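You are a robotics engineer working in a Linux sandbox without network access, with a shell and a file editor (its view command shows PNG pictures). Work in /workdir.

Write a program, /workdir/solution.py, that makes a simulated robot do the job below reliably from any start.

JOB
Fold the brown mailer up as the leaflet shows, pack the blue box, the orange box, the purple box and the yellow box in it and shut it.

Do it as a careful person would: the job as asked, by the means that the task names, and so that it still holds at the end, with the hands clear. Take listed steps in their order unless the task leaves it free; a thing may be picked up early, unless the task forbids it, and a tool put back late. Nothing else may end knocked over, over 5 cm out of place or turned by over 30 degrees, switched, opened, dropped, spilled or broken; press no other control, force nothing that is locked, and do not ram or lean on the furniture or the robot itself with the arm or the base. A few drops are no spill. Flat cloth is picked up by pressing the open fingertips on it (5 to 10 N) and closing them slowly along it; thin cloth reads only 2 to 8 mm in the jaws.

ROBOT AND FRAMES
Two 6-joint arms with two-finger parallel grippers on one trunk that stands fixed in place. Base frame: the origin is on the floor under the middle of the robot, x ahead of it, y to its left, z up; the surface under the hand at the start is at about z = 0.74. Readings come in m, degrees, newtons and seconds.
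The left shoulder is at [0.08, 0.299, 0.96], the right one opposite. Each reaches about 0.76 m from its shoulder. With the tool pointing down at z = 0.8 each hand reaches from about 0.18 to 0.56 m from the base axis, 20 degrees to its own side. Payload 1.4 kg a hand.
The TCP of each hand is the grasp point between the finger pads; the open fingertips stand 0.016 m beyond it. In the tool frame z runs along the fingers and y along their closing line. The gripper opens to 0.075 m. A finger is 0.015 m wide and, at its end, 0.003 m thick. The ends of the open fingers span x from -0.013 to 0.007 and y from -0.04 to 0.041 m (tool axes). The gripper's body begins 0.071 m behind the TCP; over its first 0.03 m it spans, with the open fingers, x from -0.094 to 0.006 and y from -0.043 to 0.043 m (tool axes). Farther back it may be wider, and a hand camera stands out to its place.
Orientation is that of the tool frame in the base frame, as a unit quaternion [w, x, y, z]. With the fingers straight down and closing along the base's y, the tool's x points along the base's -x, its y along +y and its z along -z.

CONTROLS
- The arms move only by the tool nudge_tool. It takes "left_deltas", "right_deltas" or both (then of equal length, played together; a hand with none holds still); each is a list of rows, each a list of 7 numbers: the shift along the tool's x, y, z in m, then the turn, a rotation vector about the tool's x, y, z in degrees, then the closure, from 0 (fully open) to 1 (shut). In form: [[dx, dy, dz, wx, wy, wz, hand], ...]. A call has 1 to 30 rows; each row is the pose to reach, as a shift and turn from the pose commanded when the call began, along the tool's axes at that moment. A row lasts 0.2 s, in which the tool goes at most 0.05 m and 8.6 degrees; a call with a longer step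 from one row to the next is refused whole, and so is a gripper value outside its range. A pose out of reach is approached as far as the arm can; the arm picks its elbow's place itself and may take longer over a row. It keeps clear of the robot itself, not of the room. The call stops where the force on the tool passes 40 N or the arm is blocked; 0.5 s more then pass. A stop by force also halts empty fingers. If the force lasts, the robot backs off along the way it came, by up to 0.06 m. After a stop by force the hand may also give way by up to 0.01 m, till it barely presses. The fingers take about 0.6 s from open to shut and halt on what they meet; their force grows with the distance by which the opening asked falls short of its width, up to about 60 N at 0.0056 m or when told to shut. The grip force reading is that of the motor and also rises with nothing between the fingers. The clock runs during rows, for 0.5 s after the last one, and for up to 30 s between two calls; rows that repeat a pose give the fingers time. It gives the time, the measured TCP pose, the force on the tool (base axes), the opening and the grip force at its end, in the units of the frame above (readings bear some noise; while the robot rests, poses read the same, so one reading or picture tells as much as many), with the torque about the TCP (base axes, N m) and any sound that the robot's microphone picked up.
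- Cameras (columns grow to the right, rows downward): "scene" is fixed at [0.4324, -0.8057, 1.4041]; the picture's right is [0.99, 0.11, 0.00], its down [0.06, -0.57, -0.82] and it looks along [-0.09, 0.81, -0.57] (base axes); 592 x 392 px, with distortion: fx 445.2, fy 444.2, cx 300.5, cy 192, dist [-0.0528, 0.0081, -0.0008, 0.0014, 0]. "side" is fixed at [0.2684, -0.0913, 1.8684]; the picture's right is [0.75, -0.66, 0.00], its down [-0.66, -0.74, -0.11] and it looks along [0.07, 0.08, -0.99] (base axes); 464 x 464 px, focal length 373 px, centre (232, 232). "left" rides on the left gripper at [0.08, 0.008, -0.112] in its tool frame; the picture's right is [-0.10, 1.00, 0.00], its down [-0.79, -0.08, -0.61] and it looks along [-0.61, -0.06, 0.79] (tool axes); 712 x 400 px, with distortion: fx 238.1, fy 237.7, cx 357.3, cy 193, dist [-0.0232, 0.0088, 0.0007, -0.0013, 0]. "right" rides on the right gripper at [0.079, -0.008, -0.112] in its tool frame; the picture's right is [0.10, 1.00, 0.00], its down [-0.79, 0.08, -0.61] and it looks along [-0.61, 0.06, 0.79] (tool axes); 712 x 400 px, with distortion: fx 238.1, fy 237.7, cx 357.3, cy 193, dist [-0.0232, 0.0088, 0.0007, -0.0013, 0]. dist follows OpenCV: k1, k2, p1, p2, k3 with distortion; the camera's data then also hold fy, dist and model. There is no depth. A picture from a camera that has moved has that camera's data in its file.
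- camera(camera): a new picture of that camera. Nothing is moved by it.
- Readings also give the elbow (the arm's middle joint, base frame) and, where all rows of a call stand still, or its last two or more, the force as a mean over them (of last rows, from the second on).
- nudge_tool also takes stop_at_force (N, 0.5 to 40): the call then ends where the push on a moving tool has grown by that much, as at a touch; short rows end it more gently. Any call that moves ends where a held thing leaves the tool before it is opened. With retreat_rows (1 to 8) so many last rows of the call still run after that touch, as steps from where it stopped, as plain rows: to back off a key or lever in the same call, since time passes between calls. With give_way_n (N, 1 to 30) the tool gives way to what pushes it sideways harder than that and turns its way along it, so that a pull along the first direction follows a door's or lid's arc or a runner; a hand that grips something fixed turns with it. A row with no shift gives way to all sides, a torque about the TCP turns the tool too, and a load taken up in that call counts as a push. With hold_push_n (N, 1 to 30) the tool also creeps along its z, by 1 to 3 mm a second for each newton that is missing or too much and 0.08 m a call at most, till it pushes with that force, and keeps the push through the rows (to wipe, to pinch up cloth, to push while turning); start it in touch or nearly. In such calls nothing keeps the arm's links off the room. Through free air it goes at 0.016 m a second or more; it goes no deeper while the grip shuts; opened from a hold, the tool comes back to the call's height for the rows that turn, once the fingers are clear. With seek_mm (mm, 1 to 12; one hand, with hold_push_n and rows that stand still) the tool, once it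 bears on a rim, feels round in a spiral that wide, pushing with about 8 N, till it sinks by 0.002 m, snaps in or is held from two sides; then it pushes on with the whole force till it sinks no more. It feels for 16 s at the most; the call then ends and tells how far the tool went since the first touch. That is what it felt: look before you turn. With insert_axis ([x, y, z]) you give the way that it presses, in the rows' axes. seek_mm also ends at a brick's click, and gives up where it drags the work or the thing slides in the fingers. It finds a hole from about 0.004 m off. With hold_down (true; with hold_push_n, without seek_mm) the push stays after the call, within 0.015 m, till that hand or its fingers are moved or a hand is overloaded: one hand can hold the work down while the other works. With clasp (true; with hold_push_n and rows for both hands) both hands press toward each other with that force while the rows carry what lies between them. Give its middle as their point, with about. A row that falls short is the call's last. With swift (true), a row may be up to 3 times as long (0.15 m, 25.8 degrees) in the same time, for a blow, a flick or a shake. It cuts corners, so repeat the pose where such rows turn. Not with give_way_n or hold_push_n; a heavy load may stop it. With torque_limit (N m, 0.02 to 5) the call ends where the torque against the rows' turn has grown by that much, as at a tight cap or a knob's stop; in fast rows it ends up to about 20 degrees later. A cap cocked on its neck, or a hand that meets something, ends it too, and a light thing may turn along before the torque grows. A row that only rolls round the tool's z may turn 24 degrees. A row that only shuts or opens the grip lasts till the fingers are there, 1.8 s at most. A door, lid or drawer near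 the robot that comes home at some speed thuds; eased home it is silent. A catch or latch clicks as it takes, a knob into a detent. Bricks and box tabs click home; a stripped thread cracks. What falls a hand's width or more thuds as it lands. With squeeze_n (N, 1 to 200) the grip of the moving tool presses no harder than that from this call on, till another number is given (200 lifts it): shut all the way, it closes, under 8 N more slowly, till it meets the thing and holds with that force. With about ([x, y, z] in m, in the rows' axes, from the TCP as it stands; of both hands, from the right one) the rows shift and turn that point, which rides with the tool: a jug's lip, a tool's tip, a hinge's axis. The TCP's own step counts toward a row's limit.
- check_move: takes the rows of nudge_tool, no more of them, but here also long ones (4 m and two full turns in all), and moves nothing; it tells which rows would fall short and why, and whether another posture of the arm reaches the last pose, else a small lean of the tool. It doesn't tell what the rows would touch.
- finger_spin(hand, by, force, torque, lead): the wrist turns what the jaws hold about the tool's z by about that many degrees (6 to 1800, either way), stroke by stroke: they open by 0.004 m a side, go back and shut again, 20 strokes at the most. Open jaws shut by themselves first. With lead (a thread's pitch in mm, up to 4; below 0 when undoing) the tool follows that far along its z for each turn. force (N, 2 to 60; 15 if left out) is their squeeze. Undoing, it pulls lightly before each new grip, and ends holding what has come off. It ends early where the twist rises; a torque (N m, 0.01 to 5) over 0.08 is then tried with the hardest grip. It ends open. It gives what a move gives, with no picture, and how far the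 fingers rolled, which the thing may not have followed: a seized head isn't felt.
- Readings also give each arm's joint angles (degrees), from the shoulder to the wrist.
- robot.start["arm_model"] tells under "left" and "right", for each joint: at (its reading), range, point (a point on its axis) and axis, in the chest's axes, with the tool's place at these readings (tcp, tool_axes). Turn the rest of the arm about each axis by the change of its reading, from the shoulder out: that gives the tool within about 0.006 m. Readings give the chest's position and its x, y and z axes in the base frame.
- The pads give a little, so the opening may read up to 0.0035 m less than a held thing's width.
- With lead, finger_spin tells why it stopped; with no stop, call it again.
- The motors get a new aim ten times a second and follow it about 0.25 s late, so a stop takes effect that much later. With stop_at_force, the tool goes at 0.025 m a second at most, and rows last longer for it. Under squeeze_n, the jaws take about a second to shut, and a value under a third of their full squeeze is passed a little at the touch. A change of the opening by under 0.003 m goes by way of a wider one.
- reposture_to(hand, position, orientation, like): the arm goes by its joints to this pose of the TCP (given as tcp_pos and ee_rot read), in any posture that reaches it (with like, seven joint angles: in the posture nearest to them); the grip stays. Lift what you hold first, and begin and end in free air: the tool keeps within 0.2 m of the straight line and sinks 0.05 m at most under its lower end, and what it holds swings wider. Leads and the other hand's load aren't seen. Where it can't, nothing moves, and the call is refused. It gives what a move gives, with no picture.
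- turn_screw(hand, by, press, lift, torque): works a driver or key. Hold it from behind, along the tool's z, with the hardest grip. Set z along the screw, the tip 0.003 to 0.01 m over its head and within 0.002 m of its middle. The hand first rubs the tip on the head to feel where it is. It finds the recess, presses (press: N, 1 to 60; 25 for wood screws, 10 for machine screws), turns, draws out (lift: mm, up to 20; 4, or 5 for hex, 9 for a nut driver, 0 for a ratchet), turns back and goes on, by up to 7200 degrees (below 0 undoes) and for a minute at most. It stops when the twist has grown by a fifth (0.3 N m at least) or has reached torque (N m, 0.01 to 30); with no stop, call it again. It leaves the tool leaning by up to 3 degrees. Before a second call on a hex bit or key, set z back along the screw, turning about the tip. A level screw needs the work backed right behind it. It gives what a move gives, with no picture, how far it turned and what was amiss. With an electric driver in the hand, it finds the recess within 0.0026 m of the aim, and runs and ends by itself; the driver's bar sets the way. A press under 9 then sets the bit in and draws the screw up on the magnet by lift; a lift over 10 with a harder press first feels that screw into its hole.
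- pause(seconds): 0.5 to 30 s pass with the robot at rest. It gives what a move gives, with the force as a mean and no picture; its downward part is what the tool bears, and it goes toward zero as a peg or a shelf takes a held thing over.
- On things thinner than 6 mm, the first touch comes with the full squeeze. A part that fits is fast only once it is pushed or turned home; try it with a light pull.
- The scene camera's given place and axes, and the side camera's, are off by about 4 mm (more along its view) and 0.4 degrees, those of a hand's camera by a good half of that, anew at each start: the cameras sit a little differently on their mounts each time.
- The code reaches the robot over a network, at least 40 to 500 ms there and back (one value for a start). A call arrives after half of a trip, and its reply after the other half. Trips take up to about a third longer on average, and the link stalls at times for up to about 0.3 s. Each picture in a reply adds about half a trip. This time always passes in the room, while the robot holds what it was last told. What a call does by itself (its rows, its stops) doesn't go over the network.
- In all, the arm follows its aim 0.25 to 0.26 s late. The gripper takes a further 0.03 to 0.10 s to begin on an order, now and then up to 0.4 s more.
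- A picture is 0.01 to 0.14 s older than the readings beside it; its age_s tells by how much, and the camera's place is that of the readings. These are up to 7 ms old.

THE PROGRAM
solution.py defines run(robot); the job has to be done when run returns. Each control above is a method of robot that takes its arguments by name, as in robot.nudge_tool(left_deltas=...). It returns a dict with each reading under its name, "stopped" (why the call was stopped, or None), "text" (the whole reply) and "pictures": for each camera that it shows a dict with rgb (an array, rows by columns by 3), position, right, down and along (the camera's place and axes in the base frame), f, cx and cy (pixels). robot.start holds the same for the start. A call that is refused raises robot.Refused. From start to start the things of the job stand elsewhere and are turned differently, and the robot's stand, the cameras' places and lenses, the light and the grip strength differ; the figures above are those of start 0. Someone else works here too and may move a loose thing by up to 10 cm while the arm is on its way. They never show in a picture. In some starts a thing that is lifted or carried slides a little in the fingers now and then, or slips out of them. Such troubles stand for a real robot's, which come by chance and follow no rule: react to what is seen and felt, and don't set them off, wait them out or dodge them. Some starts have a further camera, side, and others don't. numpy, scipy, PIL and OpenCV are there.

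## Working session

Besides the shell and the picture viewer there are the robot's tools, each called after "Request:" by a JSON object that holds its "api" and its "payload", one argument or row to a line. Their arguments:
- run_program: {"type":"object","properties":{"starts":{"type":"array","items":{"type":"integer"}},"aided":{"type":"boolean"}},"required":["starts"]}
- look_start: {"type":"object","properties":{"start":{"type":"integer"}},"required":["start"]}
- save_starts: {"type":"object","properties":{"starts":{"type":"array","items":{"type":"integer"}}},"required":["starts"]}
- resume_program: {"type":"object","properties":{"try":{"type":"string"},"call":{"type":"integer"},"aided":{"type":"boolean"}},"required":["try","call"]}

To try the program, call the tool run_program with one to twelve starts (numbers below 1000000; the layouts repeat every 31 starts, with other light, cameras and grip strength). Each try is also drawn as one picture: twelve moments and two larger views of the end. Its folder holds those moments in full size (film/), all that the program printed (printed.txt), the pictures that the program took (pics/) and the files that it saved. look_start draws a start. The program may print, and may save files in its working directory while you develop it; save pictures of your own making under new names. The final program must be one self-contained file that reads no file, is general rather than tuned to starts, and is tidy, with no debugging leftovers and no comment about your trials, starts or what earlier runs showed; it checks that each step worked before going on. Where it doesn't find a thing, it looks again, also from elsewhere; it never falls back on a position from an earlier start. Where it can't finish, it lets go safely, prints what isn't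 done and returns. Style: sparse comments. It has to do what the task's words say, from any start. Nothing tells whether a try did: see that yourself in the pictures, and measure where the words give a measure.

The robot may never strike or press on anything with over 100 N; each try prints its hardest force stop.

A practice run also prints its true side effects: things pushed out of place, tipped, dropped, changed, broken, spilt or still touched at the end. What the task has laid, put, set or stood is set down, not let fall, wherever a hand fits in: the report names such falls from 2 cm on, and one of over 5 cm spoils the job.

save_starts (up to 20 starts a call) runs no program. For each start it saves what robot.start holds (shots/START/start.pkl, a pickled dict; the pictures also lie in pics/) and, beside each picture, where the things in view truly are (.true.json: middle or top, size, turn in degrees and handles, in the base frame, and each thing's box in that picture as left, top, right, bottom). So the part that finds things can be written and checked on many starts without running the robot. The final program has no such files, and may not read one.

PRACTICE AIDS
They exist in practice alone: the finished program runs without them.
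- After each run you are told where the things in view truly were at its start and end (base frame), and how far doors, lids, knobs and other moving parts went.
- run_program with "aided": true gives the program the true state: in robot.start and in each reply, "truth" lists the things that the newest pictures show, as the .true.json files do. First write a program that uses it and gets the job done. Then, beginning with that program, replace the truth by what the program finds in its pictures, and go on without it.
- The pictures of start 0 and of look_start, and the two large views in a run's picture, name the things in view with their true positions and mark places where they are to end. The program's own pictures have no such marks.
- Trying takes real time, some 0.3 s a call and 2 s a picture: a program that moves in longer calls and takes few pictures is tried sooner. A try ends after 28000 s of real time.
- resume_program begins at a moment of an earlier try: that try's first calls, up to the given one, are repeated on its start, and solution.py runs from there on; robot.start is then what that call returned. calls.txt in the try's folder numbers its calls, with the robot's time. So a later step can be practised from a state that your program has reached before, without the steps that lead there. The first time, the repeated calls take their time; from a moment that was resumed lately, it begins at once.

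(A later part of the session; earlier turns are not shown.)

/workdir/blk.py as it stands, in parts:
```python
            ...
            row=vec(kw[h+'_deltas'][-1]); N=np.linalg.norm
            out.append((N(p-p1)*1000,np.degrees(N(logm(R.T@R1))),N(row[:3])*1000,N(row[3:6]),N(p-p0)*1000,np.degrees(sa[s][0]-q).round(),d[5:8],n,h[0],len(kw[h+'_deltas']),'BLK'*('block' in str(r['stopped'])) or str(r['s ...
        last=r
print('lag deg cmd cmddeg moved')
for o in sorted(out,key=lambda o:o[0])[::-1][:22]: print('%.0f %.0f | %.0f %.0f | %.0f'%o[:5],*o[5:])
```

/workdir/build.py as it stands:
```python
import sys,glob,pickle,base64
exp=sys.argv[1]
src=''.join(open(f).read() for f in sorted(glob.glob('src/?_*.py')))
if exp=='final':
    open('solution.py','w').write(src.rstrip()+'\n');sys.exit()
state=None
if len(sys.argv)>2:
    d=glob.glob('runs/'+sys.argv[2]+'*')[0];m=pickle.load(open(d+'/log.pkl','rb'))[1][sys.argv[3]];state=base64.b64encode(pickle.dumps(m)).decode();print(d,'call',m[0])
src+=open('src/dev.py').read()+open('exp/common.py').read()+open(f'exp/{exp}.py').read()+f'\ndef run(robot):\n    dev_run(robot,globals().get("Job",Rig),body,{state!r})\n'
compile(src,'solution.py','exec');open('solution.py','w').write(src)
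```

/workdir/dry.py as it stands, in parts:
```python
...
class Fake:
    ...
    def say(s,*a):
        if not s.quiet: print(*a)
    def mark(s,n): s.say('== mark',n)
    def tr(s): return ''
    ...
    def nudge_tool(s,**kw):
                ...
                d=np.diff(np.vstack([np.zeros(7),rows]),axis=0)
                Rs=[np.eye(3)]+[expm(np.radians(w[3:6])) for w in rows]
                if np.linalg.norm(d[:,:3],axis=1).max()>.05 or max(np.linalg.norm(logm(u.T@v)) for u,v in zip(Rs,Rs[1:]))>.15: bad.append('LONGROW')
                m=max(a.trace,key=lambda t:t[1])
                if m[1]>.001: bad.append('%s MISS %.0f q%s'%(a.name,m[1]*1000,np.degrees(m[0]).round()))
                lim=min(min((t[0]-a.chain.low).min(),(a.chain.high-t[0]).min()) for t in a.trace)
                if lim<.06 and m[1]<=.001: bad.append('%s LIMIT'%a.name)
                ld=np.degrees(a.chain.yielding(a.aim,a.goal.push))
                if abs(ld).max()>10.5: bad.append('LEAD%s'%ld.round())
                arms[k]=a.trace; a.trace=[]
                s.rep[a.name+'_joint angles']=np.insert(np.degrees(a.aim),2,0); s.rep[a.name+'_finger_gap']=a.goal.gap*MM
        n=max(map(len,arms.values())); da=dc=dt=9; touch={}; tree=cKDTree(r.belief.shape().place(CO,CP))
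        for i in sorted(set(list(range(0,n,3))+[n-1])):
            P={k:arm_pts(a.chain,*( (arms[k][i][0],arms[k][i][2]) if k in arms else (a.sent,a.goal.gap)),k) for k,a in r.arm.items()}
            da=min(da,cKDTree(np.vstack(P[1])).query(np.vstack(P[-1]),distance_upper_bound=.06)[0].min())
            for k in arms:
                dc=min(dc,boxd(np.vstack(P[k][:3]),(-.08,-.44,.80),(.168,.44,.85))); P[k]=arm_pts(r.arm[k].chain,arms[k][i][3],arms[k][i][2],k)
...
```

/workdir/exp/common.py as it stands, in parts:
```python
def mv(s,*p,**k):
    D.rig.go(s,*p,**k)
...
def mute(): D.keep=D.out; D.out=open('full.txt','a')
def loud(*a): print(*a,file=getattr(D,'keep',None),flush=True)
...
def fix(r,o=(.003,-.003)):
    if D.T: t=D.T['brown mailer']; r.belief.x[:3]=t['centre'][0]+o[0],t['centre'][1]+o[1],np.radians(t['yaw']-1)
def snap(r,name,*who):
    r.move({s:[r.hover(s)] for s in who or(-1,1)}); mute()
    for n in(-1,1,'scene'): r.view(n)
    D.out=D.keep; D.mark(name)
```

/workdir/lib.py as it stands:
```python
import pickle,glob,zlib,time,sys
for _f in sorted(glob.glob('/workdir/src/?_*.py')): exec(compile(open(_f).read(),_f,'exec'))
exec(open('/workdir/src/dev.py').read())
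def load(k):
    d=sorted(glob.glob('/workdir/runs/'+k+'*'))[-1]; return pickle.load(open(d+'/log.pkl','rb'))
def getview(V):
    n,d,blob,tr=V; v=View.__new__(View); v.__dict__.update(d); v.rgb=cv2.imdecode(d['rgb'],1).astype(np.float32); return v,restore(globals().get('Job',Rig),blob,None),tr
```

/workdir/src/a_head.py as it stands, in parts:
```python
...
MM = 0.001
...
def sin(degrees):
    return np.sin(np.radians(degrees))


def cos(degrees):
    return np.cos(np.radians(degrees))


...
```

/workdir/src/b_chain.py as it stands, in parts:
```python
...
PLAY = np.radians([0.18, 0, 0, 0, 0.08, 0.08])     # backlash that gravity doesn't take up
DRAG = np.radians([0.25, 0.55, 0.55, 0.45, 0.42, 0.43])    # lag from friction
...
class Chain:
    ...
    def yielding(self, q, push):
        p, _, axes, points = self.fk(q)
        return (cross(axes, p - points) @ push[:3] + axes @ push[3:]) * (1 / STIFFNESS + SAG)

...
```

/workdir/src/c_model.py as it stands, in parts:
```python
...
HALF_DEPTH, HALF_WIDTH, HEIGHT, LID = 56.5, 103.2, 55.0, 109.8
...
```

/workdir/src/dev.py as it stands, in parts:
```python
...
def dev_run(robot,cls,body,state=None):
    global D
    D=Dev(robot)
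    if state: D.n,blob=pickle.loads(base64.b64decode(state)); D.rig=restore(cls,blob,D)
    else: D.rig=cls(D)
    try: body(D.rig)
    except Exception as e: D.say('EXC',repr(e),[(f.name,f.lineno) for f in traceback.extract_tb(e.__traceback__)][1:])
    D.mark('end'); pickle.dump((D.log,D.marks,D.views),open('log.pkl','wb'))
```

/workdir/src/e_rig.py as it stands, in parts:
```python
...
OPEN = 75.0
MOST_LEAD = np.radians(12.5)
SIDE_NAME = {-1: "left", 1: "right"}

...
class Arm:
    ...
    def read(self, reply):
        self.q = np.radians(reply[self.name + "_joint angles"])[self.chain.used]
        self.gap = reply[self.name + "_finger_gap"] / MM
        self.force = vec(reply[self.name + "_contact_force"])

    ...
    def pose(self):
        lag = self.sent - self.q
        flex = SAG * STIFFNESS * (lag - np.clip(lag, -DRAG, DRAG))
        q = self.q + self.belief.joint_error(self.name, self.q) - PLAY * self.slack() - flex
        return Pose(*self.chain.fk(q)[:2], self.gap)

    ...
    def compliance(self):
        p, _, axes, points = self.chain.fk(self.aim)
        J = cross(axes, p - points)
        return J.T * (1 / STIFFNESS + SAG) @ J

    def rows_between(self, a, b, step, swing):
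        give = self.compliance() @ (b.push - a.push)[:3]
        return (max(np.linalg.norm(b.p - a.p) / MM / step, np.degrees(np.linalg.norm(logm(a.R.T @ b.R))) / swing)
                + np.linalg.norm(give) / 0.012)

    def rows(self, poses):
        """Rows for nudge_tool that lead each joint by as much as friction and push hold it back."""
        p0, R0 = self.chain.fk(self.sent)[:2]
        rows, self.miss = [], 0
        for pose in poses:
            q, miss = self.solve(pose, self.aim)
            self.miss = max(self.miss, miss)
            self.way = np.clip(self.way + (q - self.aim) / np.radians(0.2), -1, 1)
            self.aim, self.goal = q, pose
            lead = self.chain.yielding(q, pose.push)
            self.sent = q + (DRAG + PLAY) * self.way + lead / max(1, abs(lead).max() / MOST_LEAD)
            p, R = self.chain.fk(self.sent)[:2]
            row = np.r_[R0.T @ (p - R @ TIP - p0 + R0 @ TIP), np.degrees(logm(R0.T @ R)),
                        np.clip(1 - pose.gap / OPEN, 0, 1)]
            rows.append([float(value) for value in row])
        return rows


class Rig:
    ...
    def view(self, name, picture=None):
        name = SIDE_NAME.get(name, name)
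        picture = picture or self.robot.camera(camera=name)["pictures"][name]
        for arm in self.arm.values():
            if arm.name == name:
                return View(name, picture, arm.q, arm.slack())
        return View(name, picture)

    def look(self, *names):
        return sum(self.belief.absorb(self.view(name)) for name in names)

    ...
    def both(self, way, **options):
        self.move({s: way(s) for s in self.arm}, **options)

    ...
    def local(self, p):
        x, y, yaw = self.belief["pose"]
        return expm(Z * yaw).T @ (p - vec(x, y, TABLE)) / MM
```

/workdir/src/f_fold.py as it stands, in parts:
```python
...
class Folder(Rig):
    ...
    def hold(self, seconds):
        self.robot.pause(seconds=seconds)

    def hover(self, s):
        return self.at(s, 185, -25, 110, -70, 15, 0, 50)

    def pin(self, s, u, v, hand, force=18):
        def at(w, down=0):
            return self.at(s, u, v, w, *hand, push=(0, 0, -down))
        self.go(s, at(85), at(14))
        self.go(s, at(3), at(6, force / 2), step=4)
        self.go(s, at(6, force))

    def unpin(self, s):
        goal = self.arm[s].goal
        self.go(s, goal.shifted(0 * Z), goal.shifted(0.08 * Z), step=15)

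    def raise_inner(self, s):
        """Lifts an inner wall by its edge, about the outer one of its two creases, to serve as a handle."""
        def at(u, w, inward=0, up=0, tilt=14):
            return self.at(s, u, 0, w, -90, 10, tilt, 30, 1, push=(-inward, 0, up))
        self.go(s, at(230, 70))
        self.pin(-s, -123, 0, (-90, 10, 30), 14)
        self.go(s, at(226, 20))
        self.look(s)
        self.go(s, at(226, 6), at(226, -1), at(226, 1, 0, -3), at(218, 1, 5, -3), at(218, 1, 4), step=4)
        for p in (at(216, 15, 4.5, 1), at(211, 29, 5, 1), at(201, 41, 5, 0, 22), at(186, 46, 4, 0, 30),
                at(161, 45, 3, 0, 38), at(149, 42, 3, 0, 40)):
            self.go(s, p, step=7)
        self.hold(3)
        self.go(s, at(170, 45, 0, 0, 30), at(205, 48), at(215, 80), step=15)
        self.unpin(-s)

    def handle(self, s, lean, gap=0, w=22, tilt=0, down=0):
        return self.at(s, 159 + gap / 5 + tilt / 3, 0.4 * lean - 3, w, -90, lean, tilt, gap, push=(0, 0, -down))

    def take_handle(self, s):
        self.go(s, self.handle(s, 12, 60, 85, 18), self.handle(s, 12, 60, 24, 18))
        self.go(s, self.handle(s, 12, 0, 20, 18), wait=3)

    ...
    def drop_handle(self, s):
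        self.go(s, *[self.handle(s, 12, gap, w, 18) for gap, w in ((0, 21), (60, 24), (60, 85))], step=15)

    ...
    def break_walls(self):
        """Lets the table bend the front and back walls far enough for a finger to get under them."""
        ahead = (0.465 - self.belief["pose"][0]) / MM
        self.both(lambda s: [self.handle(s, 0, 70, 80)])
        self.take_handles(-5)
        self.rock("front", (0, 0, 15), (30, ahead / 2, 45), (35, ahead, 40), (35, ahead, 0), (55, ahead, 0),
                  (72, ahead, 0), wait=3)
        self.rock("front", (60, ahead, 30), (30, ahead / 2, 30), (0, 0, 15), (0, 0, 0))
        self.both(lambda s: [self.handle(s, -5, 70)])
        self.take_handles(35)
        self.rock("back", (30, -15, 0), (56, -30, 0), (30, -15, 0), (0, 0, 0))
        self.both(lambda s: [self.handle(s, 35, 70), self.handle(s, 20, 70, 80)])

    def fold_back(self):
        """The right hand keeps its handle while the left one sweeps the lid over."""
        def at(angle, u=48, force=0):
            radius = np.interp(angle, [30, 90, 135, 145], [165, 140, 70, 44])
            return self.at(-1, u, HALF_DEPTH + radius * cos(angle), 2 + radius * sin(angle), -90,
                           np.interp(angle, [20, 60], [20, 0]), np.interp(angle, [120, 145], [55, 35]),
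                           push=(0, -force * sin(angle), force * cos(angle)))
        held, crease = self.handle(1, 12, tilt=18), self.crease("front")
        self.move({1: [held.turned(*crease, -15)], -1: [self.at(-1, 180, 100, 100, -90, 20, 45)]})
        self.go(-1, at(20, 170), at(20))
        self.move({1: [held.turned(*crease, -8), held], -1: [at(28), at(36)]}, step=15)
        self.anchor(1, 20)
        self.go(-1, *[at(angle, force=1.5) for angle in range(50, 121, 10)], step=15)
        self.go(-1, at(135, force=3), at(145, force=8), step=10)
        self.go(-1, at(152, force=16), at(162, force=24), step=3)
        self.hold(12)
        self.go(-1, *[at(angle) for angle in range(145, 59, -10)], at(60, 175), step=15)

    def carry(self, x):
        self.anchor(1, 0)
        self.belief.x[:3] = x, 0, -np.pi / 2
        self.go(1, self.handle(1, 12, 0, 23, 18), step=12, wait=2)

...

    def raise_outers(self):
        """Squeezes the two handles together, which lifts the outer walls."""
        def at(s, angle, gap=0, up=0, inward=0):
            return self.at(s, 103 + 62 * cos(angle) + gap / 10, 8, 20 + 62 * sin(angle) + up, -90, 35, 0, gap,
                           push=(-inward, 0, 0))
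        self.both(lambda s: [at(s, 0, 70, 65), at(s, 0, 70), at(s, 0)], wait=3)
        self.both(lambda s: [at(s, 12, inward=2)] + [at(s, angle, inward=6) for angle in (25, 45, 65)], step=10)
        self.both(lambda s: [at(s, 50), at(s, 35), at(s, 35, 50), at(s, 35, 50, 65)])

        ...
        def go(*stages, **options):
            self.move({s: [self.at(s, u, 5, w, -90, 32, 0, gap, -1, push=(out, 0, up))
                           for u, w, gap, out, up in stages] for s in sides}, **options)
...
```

```bash
cd /workdir && python3 - <<'E'
p='src/f_fold.py'; s=open(p).read()
a=s.index("    def raise_inner("); b=s.index("    def handle(")
s=s[:a]+'''    def raise_inner(self, s):
        """Prises an inner wall off the table and bends it up at its outer crease, to serve as a handle."""
        def at(u, w, inward=0, up=0, tilt=8):
            return self.at(s, u, 0, w, -90, 10, tilt, 36, 1, push=(-inward, 0, up))
        self.go(s, at(230, 70))
        self.pin(-s, -123, 0, (-90, 10, 30), 15)
        self.go(s, at(226, 20))
        self.look(s)
        self.go(s, at(226, 6), at(226, -1), at(226, 1, 0, -3), at(218, 1, 5, -3), at(218, 1, 5), step=4)
        self.go(s, at(216, 14, 7, 1), at(210, 31, 8), at(217, 14, 6), at(219, 10), at(228, 10), step=7)
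        self.go(s, at(230, 8, tilt=55))
        self.go(s, *[at(*point, 55) for point in ((212, 7, 1, 0), (198, 12, 2, 2), (187, 19, 2, 3), (177, 26, 3, 3),
                                                  (166, 29, 4, 2), (152, 28, 5, 1))], step=6)
        self.hold(3)
        self.go(s, at(175, 25, tilt=55), at(215, 20, tilt=55), at(230, 70, tilt=20), step=15)
        self.unpin(-s)

'''+s[b:]
s=s.replace("""        self.both(lambda s: [self.handle(s, 35, 70), self.handle(s, 20, 70, 80)])
""","""        self.go(1, self.handle(1, 35, 60), self.handle(1, 12, 60, 25, 18), self.handle(1, 12, tilt=18), wait=3)
        self.go(-1, self.handle(-1, 35, 70), self.handle(-1, 20, 70, 85))
""")
s=s.replace("0, 20, 18","0, 22, 18").replace("((0, 21), (60, 24), (60, 85))","((0, 23), (60, 25), (60, 90))").replace("0, 23, 18","0, 25, 18").replace("60, 85, 18), self.handle(s, 12, 60, 24, 18)","60, 90, 18), self.handle(s, 12, 60, 25, 18)")
a=s.index("    def fold_back("); b=s.index("        held, crease")
s=s[:a]+'''    def behind_lid(self, angle, u=48, force=0):
        radius = np.interp(angle, [30, 90, 135, 145], [165, 140, 70, 44])
        return self.at(-1, u, HALF_DEPTH + radius * cos(angle), 2 + radius * sin(angle), -90,
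                       np.interp(angle, [20, 60], [20, 0]), np.interp(angle, [120, 145], [55, 35]),
                       push=(0, -force * sin(angle), force * cos(angle)))

    def fold_back(self):
        """The right hand keeps its handle while the left one sweeps the lid over."""
        at = self.behind_lid
'''+s[b:]
a=s.index("    def raise_outers(")
s=s[:a]+'''    def square_walls(self):
        """Pushes the front and back walls upright again, till their ears stand on the floor."""
        at = self.behind_lid
        self.go(-1, at(62, 185), at(62), at(80), at(98, force=1), at(80), at(68), at(68, 185), step=20)

        def front(v, w=38, force=0):
            return self.at(-1, 50, v, w, 0, 30, -15, push=(0, force, 0))
        self.go(-1, self.hover(-1), front(-85, 95), front(-85))
        self.go(-1, front(-59, force=3), front(-85), step=8)
        self.go(-1, front(-85, 95))

    def roll_side(self, s):
        """One finger raises the outer wall and rolls the inner one over the ears; then both pinch it home."""
        def at(u, w, gap=0, out=0, up=0, tilt=0, lean=30):
            return self.at(s, u, 4, w, -90, lean, tilt, gap, -1, push=(out, 0, up))

        def arc(angle, tilt, gap=0):
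            return at(HALF_WIDTH + 66 * cos(angle), 2 + 66 * sin(angle), gap, -2.5 * sin(angle), 2.5 * cos(angle),
                      tilt, 30 - tilt / 3)
        self.go(s, at(225, 70, tilt=40, lean=12), at(220, 14, tilt=55, lean=12))
        for p in (at(185, 13, tilt=55, lean=12), arc(11, 55), arc(30, 55), arc(50, 45), arc(70, 30, 20), arc(88, 15, 40),
                  at(86, 64, 55, -1, -2), at(72, 58, 60, -1, -3), at(71, 48, 60, 0, -4), at(75, 38, 52, 1, -4), at(82, 30, 40, 2, -3)):
            self.go(s, p, step=8)
        for gap in (20, 0):
            self.go(s, at(100 - gap / 2, 24, gap), wait=2)
        self.go(s, at(80, 26, 40), at(80, 90, 40))

'''
open(p,'w').write(s)
E
cat > exp/e24.py <<'E'
def body(r):
    E=r.belief.expect
    def q(f,*a): mute(); f(*a); D.out=D.keep; D.A0={}; D.m0=99; D.say(f.__name__,*a,D.tr())
    if D.n<30:
        r.both(lambda s:[r.hover(s)])
        for s in(1,-1):
            q(r.raise_inner,s); E(('top',s),58,5); E(('inner',s),4,2)
        snap(r,'inners')
        q(r.break_walls); E('front',34,5); E('back',16,5); D.mark('rocked')
        q(r.fold_back); E('back',90,5); snap(r,'back',-1); q(r.carry,.43); fix(r,(0,0))
        q(r.fold_front); E('front',90,5); snap(r,'front',-1); q(r.carry,.38); fix(r,(0,0))
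        r.drop_handle(1); fix(r,(0,0)); r.take_handle(-1)
        for s in(1,-1):
            if s<0: q(r.drop_handle,-1); fix(r,(0,0)); q(r.take_handle,1)
            q(r.anchor,-s,20)
            for n in('back ear','front ear'): q(r.fold_ear,s,n); E((n,s),80,5)
            snap(r,'ears%d'%s,s)
        q(r.square_walls); snap(r,'square',-1)
    r.roll_side(-1)
    for n in('outer','top','inner'): E((n,-1),90,5)
    snap(r,'rolled',-1)
E
python3 dry.py e24 .387 -.039 -90; python3 build.py e24 013 placed
```

```text
raise_inner 1 
19 raise_inner:32 arms 34
raise_inner -1 
== mark inners
31 rock:60 left LIMIT
break_walls 
== mark rocked
40 fold_back:93 LEAD[ 2.  9.  6. 13. 11. -3.]
fold_back 
== mark back
carry 0.43 
49 fold_front:110 LEAD[-2.  7.  3.  4. 11. -1.]
fold_front 
== mark front
carry 0.38 
anchor -1 20 
59 fold_ear:126 Rh:rw 5 Rh:ri 8
60 fold_ear:128 Rh:rw 7 Rh:ri 10
fold_ear 1 back ear 
61 fold_ear:125 chest 34
fold_ear 1 front ear 
== mark ears1
drop_handle -1 
take_handle 1 
anchor 1 20 
70 fold_ear:126 Lh:lw 5 Lh:li 8
71 fold_ear:128 Lh:li 10 Lh:lw 7
fold_ear -1 back ear 
72 fold_ear:125 chest 34
fold_ear -1 front ear 
== mark ears-1
76 square_walls:133 Lh:lw 8
square_walls 
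== mark square
== mark rolled
97 calls
runs/013_start16 call 28
```

Request:
{"api": "resume_program", "payload": {
  "try": "013_start16",
  "call": 28,
  "aided": true
}}

```text
start 16: the program ran to its end; ended at 55 s after 5 calls; force stops 0; side effects: sm box right side is still touched; picture: runs/046_start16/film.png
truly, at the start (base frame, m): brown mailer middle [0.4, -0.049, 0.741], turned -89.0 degrees; blue box middle [0.457, 0.328, 0.757], turned 102.0 degrees; brown mailer inside top [0.404, -0.049, 0.743], turned -89.0 degrees; orange box middle [0.673, 0.11, 0.754], turned -122.0 degrees; purple box middle [0.667, -0.241, 0.754], turned -167.0 degrees; yellow box middle [0.552, -0.227, 0.751], turned 33.0 degrees; brown mailer right front ear middle [0.32, -0.175, 0.741], turned to -0.0 degrees (shut 90.0, open 0.0); brown mailer right outer wall middle [0.402, -0.18, 0.741], turned to 0.0 degrees (shut 90.0, open 0.0); brown mailer right wall top middle [0.403, -0.211, 0.741], turned to 0.0 degrees (shut 90.0, open 0.0); brown mailer front wall middle [0.316, -0.05, 0.741], turned to -0.0 degrees (shut 90.0, open 0.0); brown mailer right inner wall middle [0.403, -0.241, 0.741], turned to 0.0 degrees (shut 90.0, open 0.0); brown mailer right back ear middle [0.485, -0.172, 0.741], turned to 0.0 degrees (shut 90.0, open 0.0); brown mailer back wall middle [0.484, -0.047, 0.741], turned to -0.0 degrees (shut 90.0, open 0.0); brown mailer left front ear middle [0.315, 0.074, 0.741], turned to -0.0 degrees (shut 90.0, open 0.0); brown mailer left outer wall middle [0.398, 0.082, 0.741], turned to -0.0 degrees (shut 90.0, open 0.0); brown mailer right lid wing middle [0.57, -0.158, 0.741], turned to 0.0 degrees (shut 90.0, open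 0.0)
truly, at the end (base frame, m): brown mailer middle [0.383, -0.036, 0.741], turned -89.0 degrees; blue box middle [0.457, 0.328, 0.757], turned 102.0 degrees; brown mailer inside top [0.387, -0.036, 0.743], turned -89.0 degrees; orange box middle [0.673, 0.11, 0.754], turned -122.0 degrees; purple box middle [0.667, -0.241, 0.754], turned -167.0 degrees; yellow box middle [0.552, -0.227, 0.751], turned 33.0 degrees; brown mailer right outer wall middle [0.385, -0.167, 0.741], turned to 0.0 degrees (shut 90.0, open 0.0); brown mailer right wall top middle [0.386, -0.198, 0.742], turned to 0.1 degrees (shut 90.0, open 0.0); brown mailer right inner wall middle [0.386, -0.228, 0.742], turned to -0.0 degrees (shut 90.0, open 0.0); brown mailer right front ear middle [0.303, -0.162, 0.742], turned to 0.3 degrees (shut 90.0, open 0.0); brown mailer right back ear middle [0.468, -0.159, 0.742], turned to 0.3 degrees (shut 90.0, open 0.0); brown mailer front wall middle [0.3, -0.037, 0.742], turned to 0.6 degrees (shut 90.0, open 0.0); brown mailer back wall middle [0.468, -0.035, 0.741], turned to 0.0 degrees (shut 90.0, open 0.0); brown mailer right lid wing middle [0.553, -0.145, 0.742], turned to 0.3 degrees (shut 90.0, open 0.0); brown mailer lid middle [0.55, -0.033, 0.741], turned to 0.0 degrees (shut 90.0, open 0.0); brown mailer left outer wall middle [0.382, 0.095, 0.742], turned to 0.8 degrees (shut 90.0, open 0.0)
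truly, parts that move: brown mailer right front ear turns from 90 (shut) to 0 (open) degrees: -0 at the start, -0 to 0.3 on the way, 0.3 at the end; brown mailer right outer wall turns from 90 (shut) to 0 (open) degrees: 0 at the start, 0 to 0 on the way, 0 at the end; brown mailer right wall top turns from 90 (shut) to 0 (open) degrees: 0 at the start, 0 to 0.1 on the way, 0.1 at the end; brown mailer front wall turns from 90 (shut) to 0 (open) degrees: -0 at the start, -0 to 0.6 on the way, 0.6 at the end; brown mailer right inner wall turns from 90 (shut) to 0 (open) degrees: 0 at the start, 0 to 0 on the way, -0 at the end; brown mailer right back ear turns from 90 (shut) to 0 (open) degrees: 0 at the start, 0 to 0.3 on the way, 0.3 at the end; brown mailer back wall turns from 90 (shut) to 0 (open) degrees: -0 at the start, -0 to -0 on the way, 0 at the end; brown mailer left front ear turns from 90 (shut) to 0 (open) degrees: -0 at the start, -0 to 0.1 on the way, 0.1 at the end
```

```bash
cd /workdir && ./lg 0
```

```text
29 L(-186 -26 109.5)e(-1 -1 0)F(2 3 0)g50 R(185 -26 109.0)e(0 -1 -1)F(-1 2 -1)g50 M(-3 -4 2 y0) 
```

```bash
cd /workdir && cut -c1-220 runs/046*/full.txt; sed -i 's/except Exception as e: D.say/except Exception as e: D.out=D.keep; D.say/' src/dev.py; grep -h -A2 "^[0-9]* [LR](-\?12[2-6] -\?[0-9] 1[3-5]" runs/04[345]*/full.txt | cut -c1-100;  python3 blk.py | grep " 04[0-9] "; python3 - <<'E'
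from lib import *
for k in('046','045'):
  for e in load(k)[0]:
    if e[1]=='nudge_tool' and 'left_deltas' in e[2] and np.degrees(abs(e[4][-1][0]-e[4][-1][1]).max())>6 : print(k,e[0],np.degrees(e[4][-1][0]),np.degrees(e[4][-1][1]),e[3]['left_joint angles'],e[3]['left_contact_force'],e[3]['time_s'],len(e[2]['left_deltas']))
E
```

```text
30 R(229 1 69.6)e(-1 1 0)F(0 -3 0)g36 
31 L(123 -1 16.5)e(0 -1 3)F(0 1 2)g0 
32 L(124 -1 5.9)e(1 -1 0)F(4 4 5)g0 
33 L(129 2 12.1)e(6 2 6)F(0 0 0)g0  stops so far: 1 stopped in row 6 (left hand): the arm was blocked (hand on something outside); the commanded pose is now the measured one
EXC Failed('stopped in row 6 (left hand): the arm was blocked (hand on something outside); the commanded pose is now the measured one') [('body', 891), ('q', 887), ('raise_inner', 641), ('pin', 630), ('go', 581), ('move'
== mark end 33 real 11
49 R(-124 0 15.5)e(-1 0 2)F(1 -2 0)g0 
50 R(-124 -4 2.9)e(-1 -4 -3)F(-3 1 3)g0 
51 R(-124 -5 3.3)e(-1 -5 -3)F(-3 3 11)g0 
168 30 | 177 30 | 9 [ 0.  7.  4. 19.  7. -4.] 040 33 l 20 BLK
131 22 | 130 21 | 8 [ 0.  6.  3. 13.  7. -3.] 041 33 l 16 BLK
130 22 | 66 11 | 5 [ 0.  6.  3. 13.  7. -3.] 042 34 l 6 BLK
119 20 | 59 10 | 4 [ 0.  6.  3. 10.  5. -2.] 046 33 l 6 BLK
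046 33 [47.9 64.6 78.3 27.6 84.1 50.1] [47.5 58.7 74.2 18.6 79.  51.4] [47.7, 58.7, 0.0, 75.0, 17.1, 78.7, 52.1] [0.4, -0.3, 0.5] 54.9 6
045 71 [48.  64.5 78.4 27.5 84.  50.1] [47.6 58.6 74.3 18.5 79.  51.4] [47.9, 58.6, 0.0, 75.5, 18.3, 79.4, 51.8] [1.2, -1.3, 15.2] 132.0 6
045 95 [  7.4  37.7 125.2  -9.3  31.3  22.9] [  5.4  39.3 125.4  -7.3  38.7  20.5] [6.7, 38.6, 0.0, 125.5, -9.0, 34.0, 22.1] [2.1, 3.0, -2.2] 185.8 3
045 96 [  8.8  37.  125.4 -10.8  31.2  24.8] [  6.6  38.8 125.6  -8.4  39.2  22.2] [8.3, 37.8, 0.0, 125.5, -10.3, 33.3, 24.5] [0.7, 2.9, -0.7] 187.0 2
045 97 [  9.8  37.4 125.7 -11.7  33.3  25.9] [  7.6  38.6 125.8  -9.5  39.6  23.7] [9.2, 37.8, 0.0, 125.6, -11.2, 33.3, 25.2] [-0.1, 2.0, -0.4] 188.1 2
```

```bash
cd /workdir && python3 - <<'E'
s=open('blk.py').read()
s=s.replace("len(kw[h+'_deltas']),'BLK'","len(kw[h+'_deltas']),'dt%.1f'%(r['time_s']-last['time_s']-.2*len(kw[h+'_deltas'])),'F%.0f'%N(r[h+'_contact_force']),'g%.0f'%(r[h+'_finger_gap']*1000),'BLK'").replace("[::-1][:22]:","[::-1]:\n  if o[0]>108 or o[-1]=='BLK':")
open('blk.py','w').write(s)
E
python3 blk.py | cut -c1-110
```

```text
lag deg cmd cmddeg moved
168 30 | 177 30 | 9 [ 0.  7.  4. 19.  7. -4.] 040 33 l 20 dt1.2 F1 g0 BLK
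156 30 | 16 3 | 1 [-0. 10.  6. 11. 13. -0.] 020 41 r 2 dt0.7 F37 g70 None
145 27 | 24 5 | 1 [-0. 10.  5. 11.  9.  1.] 020 48 l 3 dt0.8 F33 g70 None
142 27 | 20 4 | 1 [-0.  9.  6. 10. 12. -0.] 020 40 r 2 dt0.8 F33 g70 None
137 25 | 105 17 | 21 [ 1.  9.  6.  7. 15. -4.] 037 72 l 14 dt0.8 F28 g0 None
131 22 | 130 21 | 8 [ 0.  6.  3. 13.  7. -3.] 041 33 l 16 dt1.2 F2 g0 BLK
130 22 | 66 11 | 5 [ 0.  6.  3. 13.  7. -3.] 042 34 l 6 dt1.3 F2 g0 BLK
127 23 | 136 24 | 17 [-0.  7.  5. 11. -1.  0.] 030 72 r 17 dt0.8 F22 g70 None
126 20 | 119 18 | 11 [ 1.  8.  4.  8.  3. -1.] 021 36 r 15 dt0.3 F15 g60 None
123 20 | 123 20 | 0 [ 1.  7.  5.  8.  3. -1.] 021 48 r 18 dt-2.6 F14 g60 None
123 23 | 20 4 | 3 [-0.  8.  5.  9. 10. -0.] 020 39 r 2 dt0.8 F30 g70 None
123 21 | 119 18 | 4 [ 1. 10.  1. 10.  4.  1.] 021 52 r 15 dt0.3 F6 g60 BLK
122 23 | 29 5 | 6 [-0.  8.  4.  9.  8.  1.] 020 47 l 3 dt0.8 F28 g70 None
121 22 | 130 23 | 17 [-0.  7.  4. 11. -1.  0.] 032 73 r 16 dt0.8 F22 g70 None
120 22 | 130 23 | 18 [-0.  7.  4. 11. -1.  0.] 033 75 r 16 dt0.8 F24 g70 None
119 20 | 59 10 | 4 [ 0.  6.  3. 10.  5. -2.] 046 33 l 6 dt1.3 F1 g0 BLK
119 22 | 128 23 | 18 [ 0.  7.  4. 11. -1.  0.] 031 73 r 16 dt0.8 F21 g70 None
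119 18 | 124 20 | 7 [ 0.  8.  4.  5.  7. -0.] 023 19 r 16 dt0.9 F21 g65 None
118 19 | 124 20 | 11 [-0.  8.  3.  6.  6.  1.] 023 49 r 16 dt0.8 F22 g65 None
118 21 | 118 21 | 1 [-0.  8.  4.  9. -4.  0.] 039 148 l 12 dt1.4 F6 g40 stopped in row 12 (r
118 18 | 119 18 | 13 [ 0.  8.  4.  6.  4. -0.] 021 24 r 15 dt0.7 F19 g60 None
118 18 | 119 18 | 6 [ 1.  9.  2.  7.  5. -1.] 021 76 r 15 dt-0.5 F5 g60 BLK
117 19 | 43 7 | 6 [-2.  9.  3.  3. 11. -2.] 035 87 l 5 dt0.7 F35 g0 None
117 21 | 117 22 | 2 [-0.  8.  4.  9. -5. -0.] 039 140 l 12 dt1.4 F6 g40 stopped in row 12 (r
115 17 | 119 18 | 16 [ 0.  7.  5.  5.  4. -0.] 021 28 r 15 dt0.8 F19 g60 None
114 18 | 124 20 | 14 [-0.  8.  3.  6.  6.  0.] 023 77 r 16 dt0.7 F22 g65 None
113 17 | 119 18 | 7 [ 0.  8.  4.  4.  4. -0.] 021 19 r 15 dt0.9 F20 g60 None
113 20 | 112 20 | 1 [-0.  8.  4.  9. -4.  0.] 039 151 l 12 dt0.9 F5 g40 stopped in row 12 (r
112 18 | 118 20 | 12 [0. 7. 4. 8. 4. 0.] 024 46 l 15 dt0.8 F20 g65 None
111 18 | 59 10 | 4 [ 0.  6.  3.  9.  5. -2.] 045 71 l 6 dt0.8 F15 g0 None
111 16 | 119 18 | 14 [1. 8. 4. 4. 2. 0.] 021 72 r 15 dt0.7 F22 g60 None
110 20 | 117 21 | 16 [-0.  7.  4.  9. -4.  0.] 039 132 l 15 dt0.7 F24 g40 None
109 15 | 103 15 | 13 [-2.  9.  3.  0. 10. -3.] 037 85 l 15 dt0.8 F22 g0 None
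93 18 | 24 2 | 7 [ -1.  -3.  -3. -11.   5.  -3.] 023 46 l 3 dt1.2 F1 g44 BLK
```

```bash
cd /workdir && python3 - <<'E'
p='src/e_rig.py'; s=open(p).read()
s=s.replace("""            lead = self.chain.yielding(q, pose.push)
            self.sent = q + (DRAG + PLAY) * self.way + lead / max(1, abs(lead).max() / MOST_LEAD)
""","""            self.sent = q + (DRAG + PLAY) * self.way + self.lead(pose.push)
""").replace('MOST_LEAD = np.radians(12.5)\n','')
s=s.replace("""    def rows_between(""",'''    def lead(self, push):
        """Joint offsets that make the push, short of the lag at which the arm counts as blocked."""
        if not push.any():
            return 0
        lag = np.linalg.norm(self.compliance() @ push[:3]) / MM
        return self.chain.yielding(self.aim, push) / max(1, lag / (42 + 3.2 * np.linalg.norm(push[:3])))

    def rows_between(''')
open(p,'w').write(s)
p='dry.py'; s=open(p).read()
s=s.replace("if abs(ld).max()>10.5: bad.append('LEAD%s'%ld.round())","ld=abs(np.degrees(a.lead(a.goal.push))).max()/(abs(ld).max()+1e-9)\n                if 0<ld<.93: bad.append('LEAD%.2f'%ld)")
open(p,'w').write(s)
E
sed -i 's/self.pin(-s, -123, 0, (-90, 10, 30), 15)/self.pin(-s, -122, 0, (-90, 10, 28), 12)/; s/(152, 28, 5, 1)/(154, 28, 4.5, 1)/' src/f_fold.py
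python3 dry.py e24 .387 -.039 -90 | grep -E "^[0-9].*(LEAD|arms)"; python3 build.py e24 013 placed
```

```text
5 pin:17 LEAD0.78
10 raise_inner:34 arms 32
16 pin:17 LEAD0.92
19 raise_inner:32 arms 25
21 raise_inner:34 arms 34
40 fold_back:93 LEAD0.73
runs/013_start16 call 28
```

Request:
{"api": "resume_program", "payload": {
  "try": "013_start16",
  "call": 28,
  "aided": true
}}

```text
start 16: the program ran to its end; ended at 403 s after 128 calls; force stops 0; side effects: sm box right inner is still touched; picture: runs/047_start16/film.png
truly, at the start (base frame, m): brown mailer middle [0.4, -0.049, 0.741], turned -89.0 degrees; blue box middle [0.457, 0.328, 0.757], turned 102.0 degrees; brown mailer inside top [0.404, -0.049, 0.743], turned -89.0 degrees; orange box middle [0.673, 0.11, 0.754], turned -122.0 degrees; purple box middle [0.667, -0.241, 0.754], turned -167.0 degrees; yellow box middle [0.552, -0.227, 0.751], turned 33.0 degrees; brown mailer right front ear middle [0.32, -0.175, 0.741], turned to -0.0 degrees (shut 90.0, open 0.0); brown mailer right outer wall middle [0.402, -0.18, 0.741], turned to 0.0 degrees (shut 90.0, open 0.0); brown mailer right wall top middle [0.403, -0.211, 0.741], turned to 0.0 degrees (shut 90.0, open 0.0); brown mailer front wall middle [0.316, -0.05, 0.741], turned to -0.0 degrees (shut 90.0, open 0.0); brown mailer right inner wall middle [0.403, -0.241, 0.741], turned to 0.0 degrees (shut 90.0, open 0.0); brown mailer right back ear middle [0.485, -0.172, 0.741], turned to 0.0 degrees (shut 90.0, open 0.0); brown mailer back wall middle [0.484, -0.047, 0.741], turned to -0.0 degrees (shut 90.0, open 0.0); brown mailer left front ear middle [0.315, 0.074, 0.741], turned to -0.0 degrees (shut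 90.0, open 0.0); brown mailer left outer wall middle [0.398, 0.082, 0.741], turned to -0.0 degrees (shut 90.0, open 0.0); brown mailer right lid wing middle [0.57, -0.158, 0.741], turned to 0.0 degrees (shut 90.0, open 0.0)
truly, at the end (base frame, m): brown mailer middle [0.376, -0.043, 0.742], turned -91.0 degrees; blue box middle [0.457, 0.328, 0.757], turned 102.0 degrees; brown mailer inside top [0.38, -0.043, 0.743], turned -91.0 degrees; orange box middle [0.673, 0.11, 0.754], turned -122.0 degrees; purple box middle [0.667, -0.241, 0.754], turned -167.0 degrees; yellow box middle [0.552, -0.227, 0.751], turned 33.0 degrees; brown mailer right wall top middle [0.372, -0.205, 0.741], turned to -0.5 degrees (shut 90.0, open 0.0); brown mailer right inner wall middle [0.372, -0.235, 0.741], turned to 0.6 degrees (shut 90.0, open 0.0); brown mailer right outer wall middle [0.373, -0.174, 0.742], turned to -0.0 degrees (shut 90.0, open 0.0); brown mailer right front ear middle [0.29, -0.166, 0.742], turned to 0.2 degrees (shut 90.0, open 0.0); brown mailer right back ear middle [0.456, -0.17, 0.742], turned to 0.2 degrees (shut 90.0, open 0.0); brown mailer left inner wall middle [0.38, 0.149, 0.742], turned to 0.3 degrees (shut 90.0, open 0.0); brown mailer left wall top middle [0.38, 0.118, 0.742], turned to 0.4 degrees (shut 90.0, open 0.0); brown mailer left outer wall middle [0.379, 0.088, 0.742], turned to -0.0 degrees (shut 90.0, open 0.0); brown mailer left front ear middle [0.296, 0.083, 0.742], turned to 0.1 degrees (shut 90.0, open 0.0); brown mailer left back ear middle [0.462, 0.079, 0.742], turned to 0.0 degrees (shut 90.0, open 0.0)
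truly, parts that move: brown mailer right front ear turns from 90 (shut) to 0 (open) degrees: -0 at the start, -0 to 0.3 on the way, 0.2 at the end; brown mailer right outer wall turns from 90 (shut) to 0 (open) degrees: 0 at the start, -0.1 to 0 on the way, -0 at the end; brown mailer right wall top turns from 90 (shut) to 0 (open) degrees: 0 at the start, -0.5 to 0.4 on the way, -0.5 at the end; brown mailer front wall turns from 90 (shut) to 0 (open) degrees: -0 at the start, -0 to 0.6 on the way, 0.4 at the end; brown mailer right inner wall turns from 90 (shut) to 0 (open) degrees: 0 at the start, -0.1 to 0.6 on the way, 0.6 at the end; brown mailer right back ear turns from 90 (shut) to 0 (open) degrees: 0 at the start, 0 to 0.3 on the way, 0.2 at the end; brown mailer back wall turns from 90 (shut) to 0 (open) degrees: -0 at the start, -0 to -0 on the way, -0 at the end; brown mailer left front ear turns from 90 (shut) to 0 (open) degrees: -0 at the start, -0 to 0.1 on the way, 0.1 at the end
```

```bash
cd /workdir && ./lg 0
```

```text
29 L(-186 -26 109.9)e(-1 -1 0)F(2 3 0)g50 R(185 -27 108.4)e(0 -2 -2)F(-1 1 0)g50 M(-3 -4 2 y0) 
raise_inner 1 M(-3 -4 2 y1) 
raise_inner -1 M(-1 -6 2 y0) 
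56 L(-185 -26 108.5)e(0 -1 -1)F(0 1 -2)g50 R(187 -25 108.7)e(2 0 -1)F(-1 3 -1)g50 
== mark inners 59 real 91
break_walls M(-1 -6 2 y0) 
== mark rocked 68 real 107
fold_back M(-1 -6 2 y-1) 
79 L(-185 -25 108.4)e(0 0 -2)F(1 3 0)g50 
== mark back 82 real 156
carry 0.43 M(38 -49 2 y-1) 
fold_front M(2 -1 2 y1) 
91 L(-185 -25 110.2)e(0 0 0)F(-2 -4 -1)g50 
== mark front 94 real 213
carry 0.38 M(43 -4 2 y-1) 
97 R(177 1 88.6)e(0 -1 -1)F(0 -1 -2)g60 M(0 0 2 y1) 
98 L(-176 1 25.7)e(1 -1 1)F(0 0 2)g60 
99 L(-165 1 22.9)e(0 -1 1)F(0 -2 2)g0 
anchor -1 20 M(0 0 2 y1) 
fold_ear 1 back ear M(0 0 2 y1) 
fold_ear 1 front ear M(0 0 2 y1) 
109 R(185 -26 109.5)e(0 -1 -1)F(1 -4 -1)g50 
== mark ears1 112 real 270
drop_handle -1 M(0 0 2 y1) 
take_handle 1 M(0 0 2 y1) 
anchor 1 20 M(0 0 2 y1) 
fold_ear -1 back ear M(0 0 2 y1) 
fold_ear -1 front ear M(0 0 2 y1) 
125 L(-185 -25 109.5)e(0 0 -1)F(-1 -2 -1)g50 
== mark ears-1 128 real 323
square_walls M(0 0 2 y1) 
134 L(-185 -27 108.5)e(0 -2 -1)F(-1 -4 -1)g50 
== mark square 137 real 352
138 L(-220 5 14.6)e(0 1 1)F(1 -1 2)g0 
139 L(-185 2 13.0)e(0 -2 0)F(0 2 -2)g0 
140 L(-165 3 20.5)e(3 -1 6)F(-1 2 -1)g0 
141 L(-154 4 43.4)e(6 0 8)F(0 2 -2)g0 
142 L(-135 1 59.9)e(11 -3 7)F(-2 0 -1)g0 
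143 L(-115 5 72.6)e(11 1 9)F(-1 0 -1)g20 
144 L(-91 6 75.2)e(15 2 7)F(-1 1 -1)g40 
145 L(-85 -3 59.1)e(1 -7 -5)F(-1 -2 1)g55 
146 L(-72 -7 49.2)e(0 -11 -9)F(-3 -2 1)g60 
147 L(-82 -13 31.2)e(-11 -17 -17)F(0 0 1)g60 
148 L(-91 -16 20.0)e(-16 -20 -18)F(-1 -1 2)g52 
149 L(-101 -15 13.0)e(-19 -19 -17)F(-3 -3 0)g40 
150 L(-95 0 21.0)e(-5 -4 -3)F(-1 -1 0)g20 
151 L(-103 0 21.6)e(-3 -4 -2)F(-1 -1 0)g0 
152 L(-81 5 87.8)e(-1 1 -2)F(0 1 0)g40 
153 L(-185 -26 110.2)e(0 -1 0)F(1 1 -1)g50 
== mark rolled 156 real 389
== mark end 156 real 389
```

```bash
cd /workdir && head -22 runs/047*/full.txt | cut -c1-100; grep -h -B1 -A1 "^[0-9]* [LR](-\?2[012][0-9] -\?[0-9]* -\?[0-3]\.[0-9])" runs/02[1-4]*/{dev,full}.txt | cut -c1-90 | head -40
```

```text
30 R(230 2 69.8)e(0 2 0)F(0 -4 0)g36 
31 L(123 -1 16.9)e(1 -1 3)F(0 1 2)g0 
32 L(122 -1 5.0)e(0 -1 -1)F(1 0 4)g0 
33 L(123 -2 5.9)e(1 -2 0)F(2 1 8)g0 
34 R(226 0 20.8)e(0 0 1)F(0 -1 1)g36 
   pic#0 right 
36 R(219 -5 0.1)e(1 -5 -1)F(6 -2 0)g37 
37 R(227 0 8.9)e(-1 0 -1)F(-1 0 1)g36 
38 R(230 1 7.0)e(0 1 -1)F(-3 -3 2)g36 
39 R(139 -6 39.2)e(-15 -6 11)F(2 3 -2)g36 
41 R(230 -2 68.5)e(0 -2 -2)F(0 -1 -3)g36 
42 L(123 -1 82.5)e(1 -2 -3)F(-2 0 -1)g0 
43 L(-230 -1 68.8)e(0 -1 -1)F(1 4 -1)g36 
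44 R(-122 0 13.4)e(0 0 -1)F(0 -1 2)g0 
45 R(-122 -3 2.9)e(0 -3 -3)F(-1 1 4)g0 
46 R(-120 -1 3.2)e(2 -1 -3)F(1 0 10)g0 
47 L(-226 0 21.1)e(0 0 1)F(0 0 1)g36 
   pic#1 left 
49 L(-219 -1 0.8)e(-1 -1 0)F(-6 -1 0)g36 
50 L(-228 -1 8.5)e(0 -1 -2)F(1 3 -1)g36 li2 lt3
51 L(-230 1 8.9)e(0 1 1)F(1 -1 2)g36 
52 L(-140 -5 41.7)e(14 -5 14)F(-1 1 2)g36 M(-1 -6 2 y0) li0 lt1
   pic#0 left F1 lo1
35 L(-219 -3 0.4)e(-1 -3 -1)F(-4 -3 1)g50 F1 lo1
36 L(-215 -2 27.0)e(-1 -2 -1)F(-5 -1 -2)g50 F1 li6 lo8 lt7
--
   pic#1 right F1 lo1
49 R(219 -4 -0.4)e(1 -4 -1)F(5 -3 0)g50 F1 lo1
50 R(215 -4 27.3)e(1 -4 -1)F(5 -1 -1)g50 lo1 ri7 ro8 rt7
```

```bash
cd /workdir && cat > exp/e23.py <<'E'
def body(r):
    mute(); r.both(lambda s:[r.hover(s)]); r.view('scene')
    for s in(1,-1):
        mv(s, r.at(s,230,0,70,-90,10,8,36,1)); r.pin(-s, -122, 0, (-90, 10, 28), 12)
        mv(s, r.at(s,226,0,20,-90,10,8,36,1)); r.look(s)
        for lean,tilt,F,v in[(10,8,5,0),(10,8,8,0),(0,8,5,0),(0,8,8,0),(22,8,5,0),(22,8,8,0),(10,0,5,0),(10,0,8,0),(10,22,5,0),(10,22,8,0),(0,2,6,0),(22,22,6,0),(0,22,6,0),(10,8,6,29),(-8,8,6,0),(35,5,6,0)]:
            def at(u, w, inward=0, up=0):
                return r.at(s, u+(v>0)*3, v, w+7.5*abs(sin(lean))-1.3, -90, lean, tilt, 36, 1, push=(-inward, 0, up))
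            def tip(): P=r.arm[s].pose(); return r.local(P.p-s*P.R[:,1]*P.gap/2*MM)*[s,1,1]
            mv(s,at(226,10)); mv(s, at(226, 6), at(226, -1), at(226, 0, 0, -3), at(218, 0, 4, -3), step=4); a=tip(); f=r.arm[s].force
            mv(s,at(218,3,F,0),at(216,20,F,1),step=7); b=tip(); k='lr'[s>0]; A=D.A[k+'t'],D.A[k+'i']
            mv(s,at(216,20,F,1),wait=5); A2=D.A[k+'t']
            loud(s,lean,tilt,F,v,a,f[2],b[[0,2]],A,A2)
            mv(s,at(222,14),at(228,14),step=10)
        mv(s,at(230,70)); r.unpin(-s); r.both(lambda s:[r.hover(s)]); fix(r)
E
python3 build.py e23 013 placed
```

```text
runs/013_start16 call 28
```

Request:
{"api": "resume_program", "payload": {
  "try": "013_start16",
  "call": 28,
  "aided": true
}}

```text
start 16: the program ran to its end; ended at 394 s after 180 calls; force stops 0; side effects: none; picture: runs/048_start16/film.png
truly, at the start (base frame, m): brown mailer middle [0.4, -0.049, 0.741], turned -89.0 degrees; blue box middle [0.457, 0.328, 0.757], turned 102.0 degrees; brown mailer inside top [0.404, -0.049, 0.743], turned -89.0 degrees; orange box middle [0.673, 0.11, 0.754], turned -122.0 degrees; purple box middle [0.667, -0.241, 0.754], turned -167.0 degrees; yellow box middle [0.552, -0.227, 0.751], turned 33.0 degrees; brown mailer right front ear middle [0.32, -0.175, 0.741], turned to -0.0 degrees (shut 90.0, open 0.0); brown mailer right outer wall middle [0.402, -0.18, 0.741], turned to 0.0 degrees (shut 90.0, open 0.0); brown mailer right wall top middle [0.403, -0.211, 0.741], turned to 0.0 degrees (shut 90.0, open 0.0); brown mailer front wall middle [0.316, -0.05, 0.741], turned to -0.0 degrees (shut 90.0, open 0.0); brown mailer right inner wall middle [0.403, -0.241, 0.741], turned to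 0.0 degrees (shut 90.0, open 0.0); brown mailer right back ear middle [0.485, -0.172, 0.741], turned to 0.0 degrees (shut 90.0, open 0.0); brown mailer back wall middle [0.484, -0.047, 0.741], turned to -0.0 degrees (shut 90.0, open 0.0); brown mailer left front ear middle [0.315, 0.074, 0.741], turned to -0.0 degrees (shut 90.0, open 0.0); brown mailer left outer wall middle [0.398, 0.082, 0.741], turned to -0.0 degrees (shut 90.0, open 0.0); brown mailer right lid wing middle [0.57, -0.158, 0.741], turned to 0.0 degrees (shut 90.0, open 0.0)
truly, at the end (base frame, m): brown mailer middle [0.382, -0.036, 0.742], turned -89.0 degrees; blue box middle [0.457, 0.328, 0.757], turned 102.0 degrees; brown mailer inside top [0.386, -0.036, 0.743], turned -89.0 degrees; orange box middle [0.673, 0.11, 0.754], turned -122.0 degrees; purple box middle [0.667, -0.241, 0.754], turned -167.0 degrees; yellow box middle [0.552, -0.227, 0.751], turned 33.0 degrees; brown mailer left inner wall middle [0.379, 0.156, 0.742], turned to -0.0 degrees (shut 90.0, open 0.0); brown mailer right inner wall middle [0.384, -0.228, 0.742], turned to -0.0 degrees (shut 90.0, open 0.0); brown mailer right wall top middle [0.384, -0.198, 0.742], turned to 0.0 degrees (shut 90.0, open 0.0); brown mailer left wall top middle [0.379, 0.126, 0.742], turned to 0.1 degrees (shut 90.0, open 0.0); brown mailer right outer wall middle [0.383, -0.167, 0.741], turned to -0.0 degrees (shut 90.0, open 0.0); brown mailer left outer wall middle [0.38, 0.095, 0.741], turned to -0.0 degrees (shut 90.0, open 0.0); brown mailer right front ear middle [0.301, -0.162, 0.742], turned to 0.2 degrees (shut 90.0, open 0.0); brown mailer left front ear middle [0.297, 0.087, 0.742], turned to 0.0 degrees (shut 90.0, open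 0.0); brown mailer left back ear middle [0.462, 0.09, 0.742], turned to 0.0 degrees (shut 90.0, open 0.0); brown mailer right back ear middle [0.466, -0.16, 0.742], turned to 0.2 degrees (shut 90.0, open 0.0)
truly, parts that move: brown mailer right front ear turns from 90 (shut) to 0 (open) degrees: -0 at the start, -0 to 0.3 on the way, 0.2 at the end; brown mailer right outer wall turns from 90 (shut) to 0 (open) degrees: 0 at the start, 0 to 0 on the way, -0 at the end; brown mailer right wall top turns from 90 (shut) to 0 (open) degrees: 0 at the start, 0 to 12.7 on the way, 0 at the end; brown mailer front wall turns from 90 (shut) to 0 (open) degrees: -0 at the start, -0 to 0.6 on the way, 0.4 at the end; brown mailer right inner wall turns from 90 (shut) to 0 (open) degrees: 0 at the start, -0.2 to 12.5 on the way, -0 at the end; brown mailer right back ear turns from 90 (shut) to 0 (open) degrees: 0 at the start, 0 to 0.3 on the way, 0.2 at the end; brown mailer back wall turns from 90 (shut) to 0 (open) degrees: -0 at the start, -0 to -0 on the way, 0 at the end; brown mailer left front ear turns from 90 (shut) to 0 (open) degrees: -0 at the start, -0 to 0.1 on the way, 0 at the end
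```

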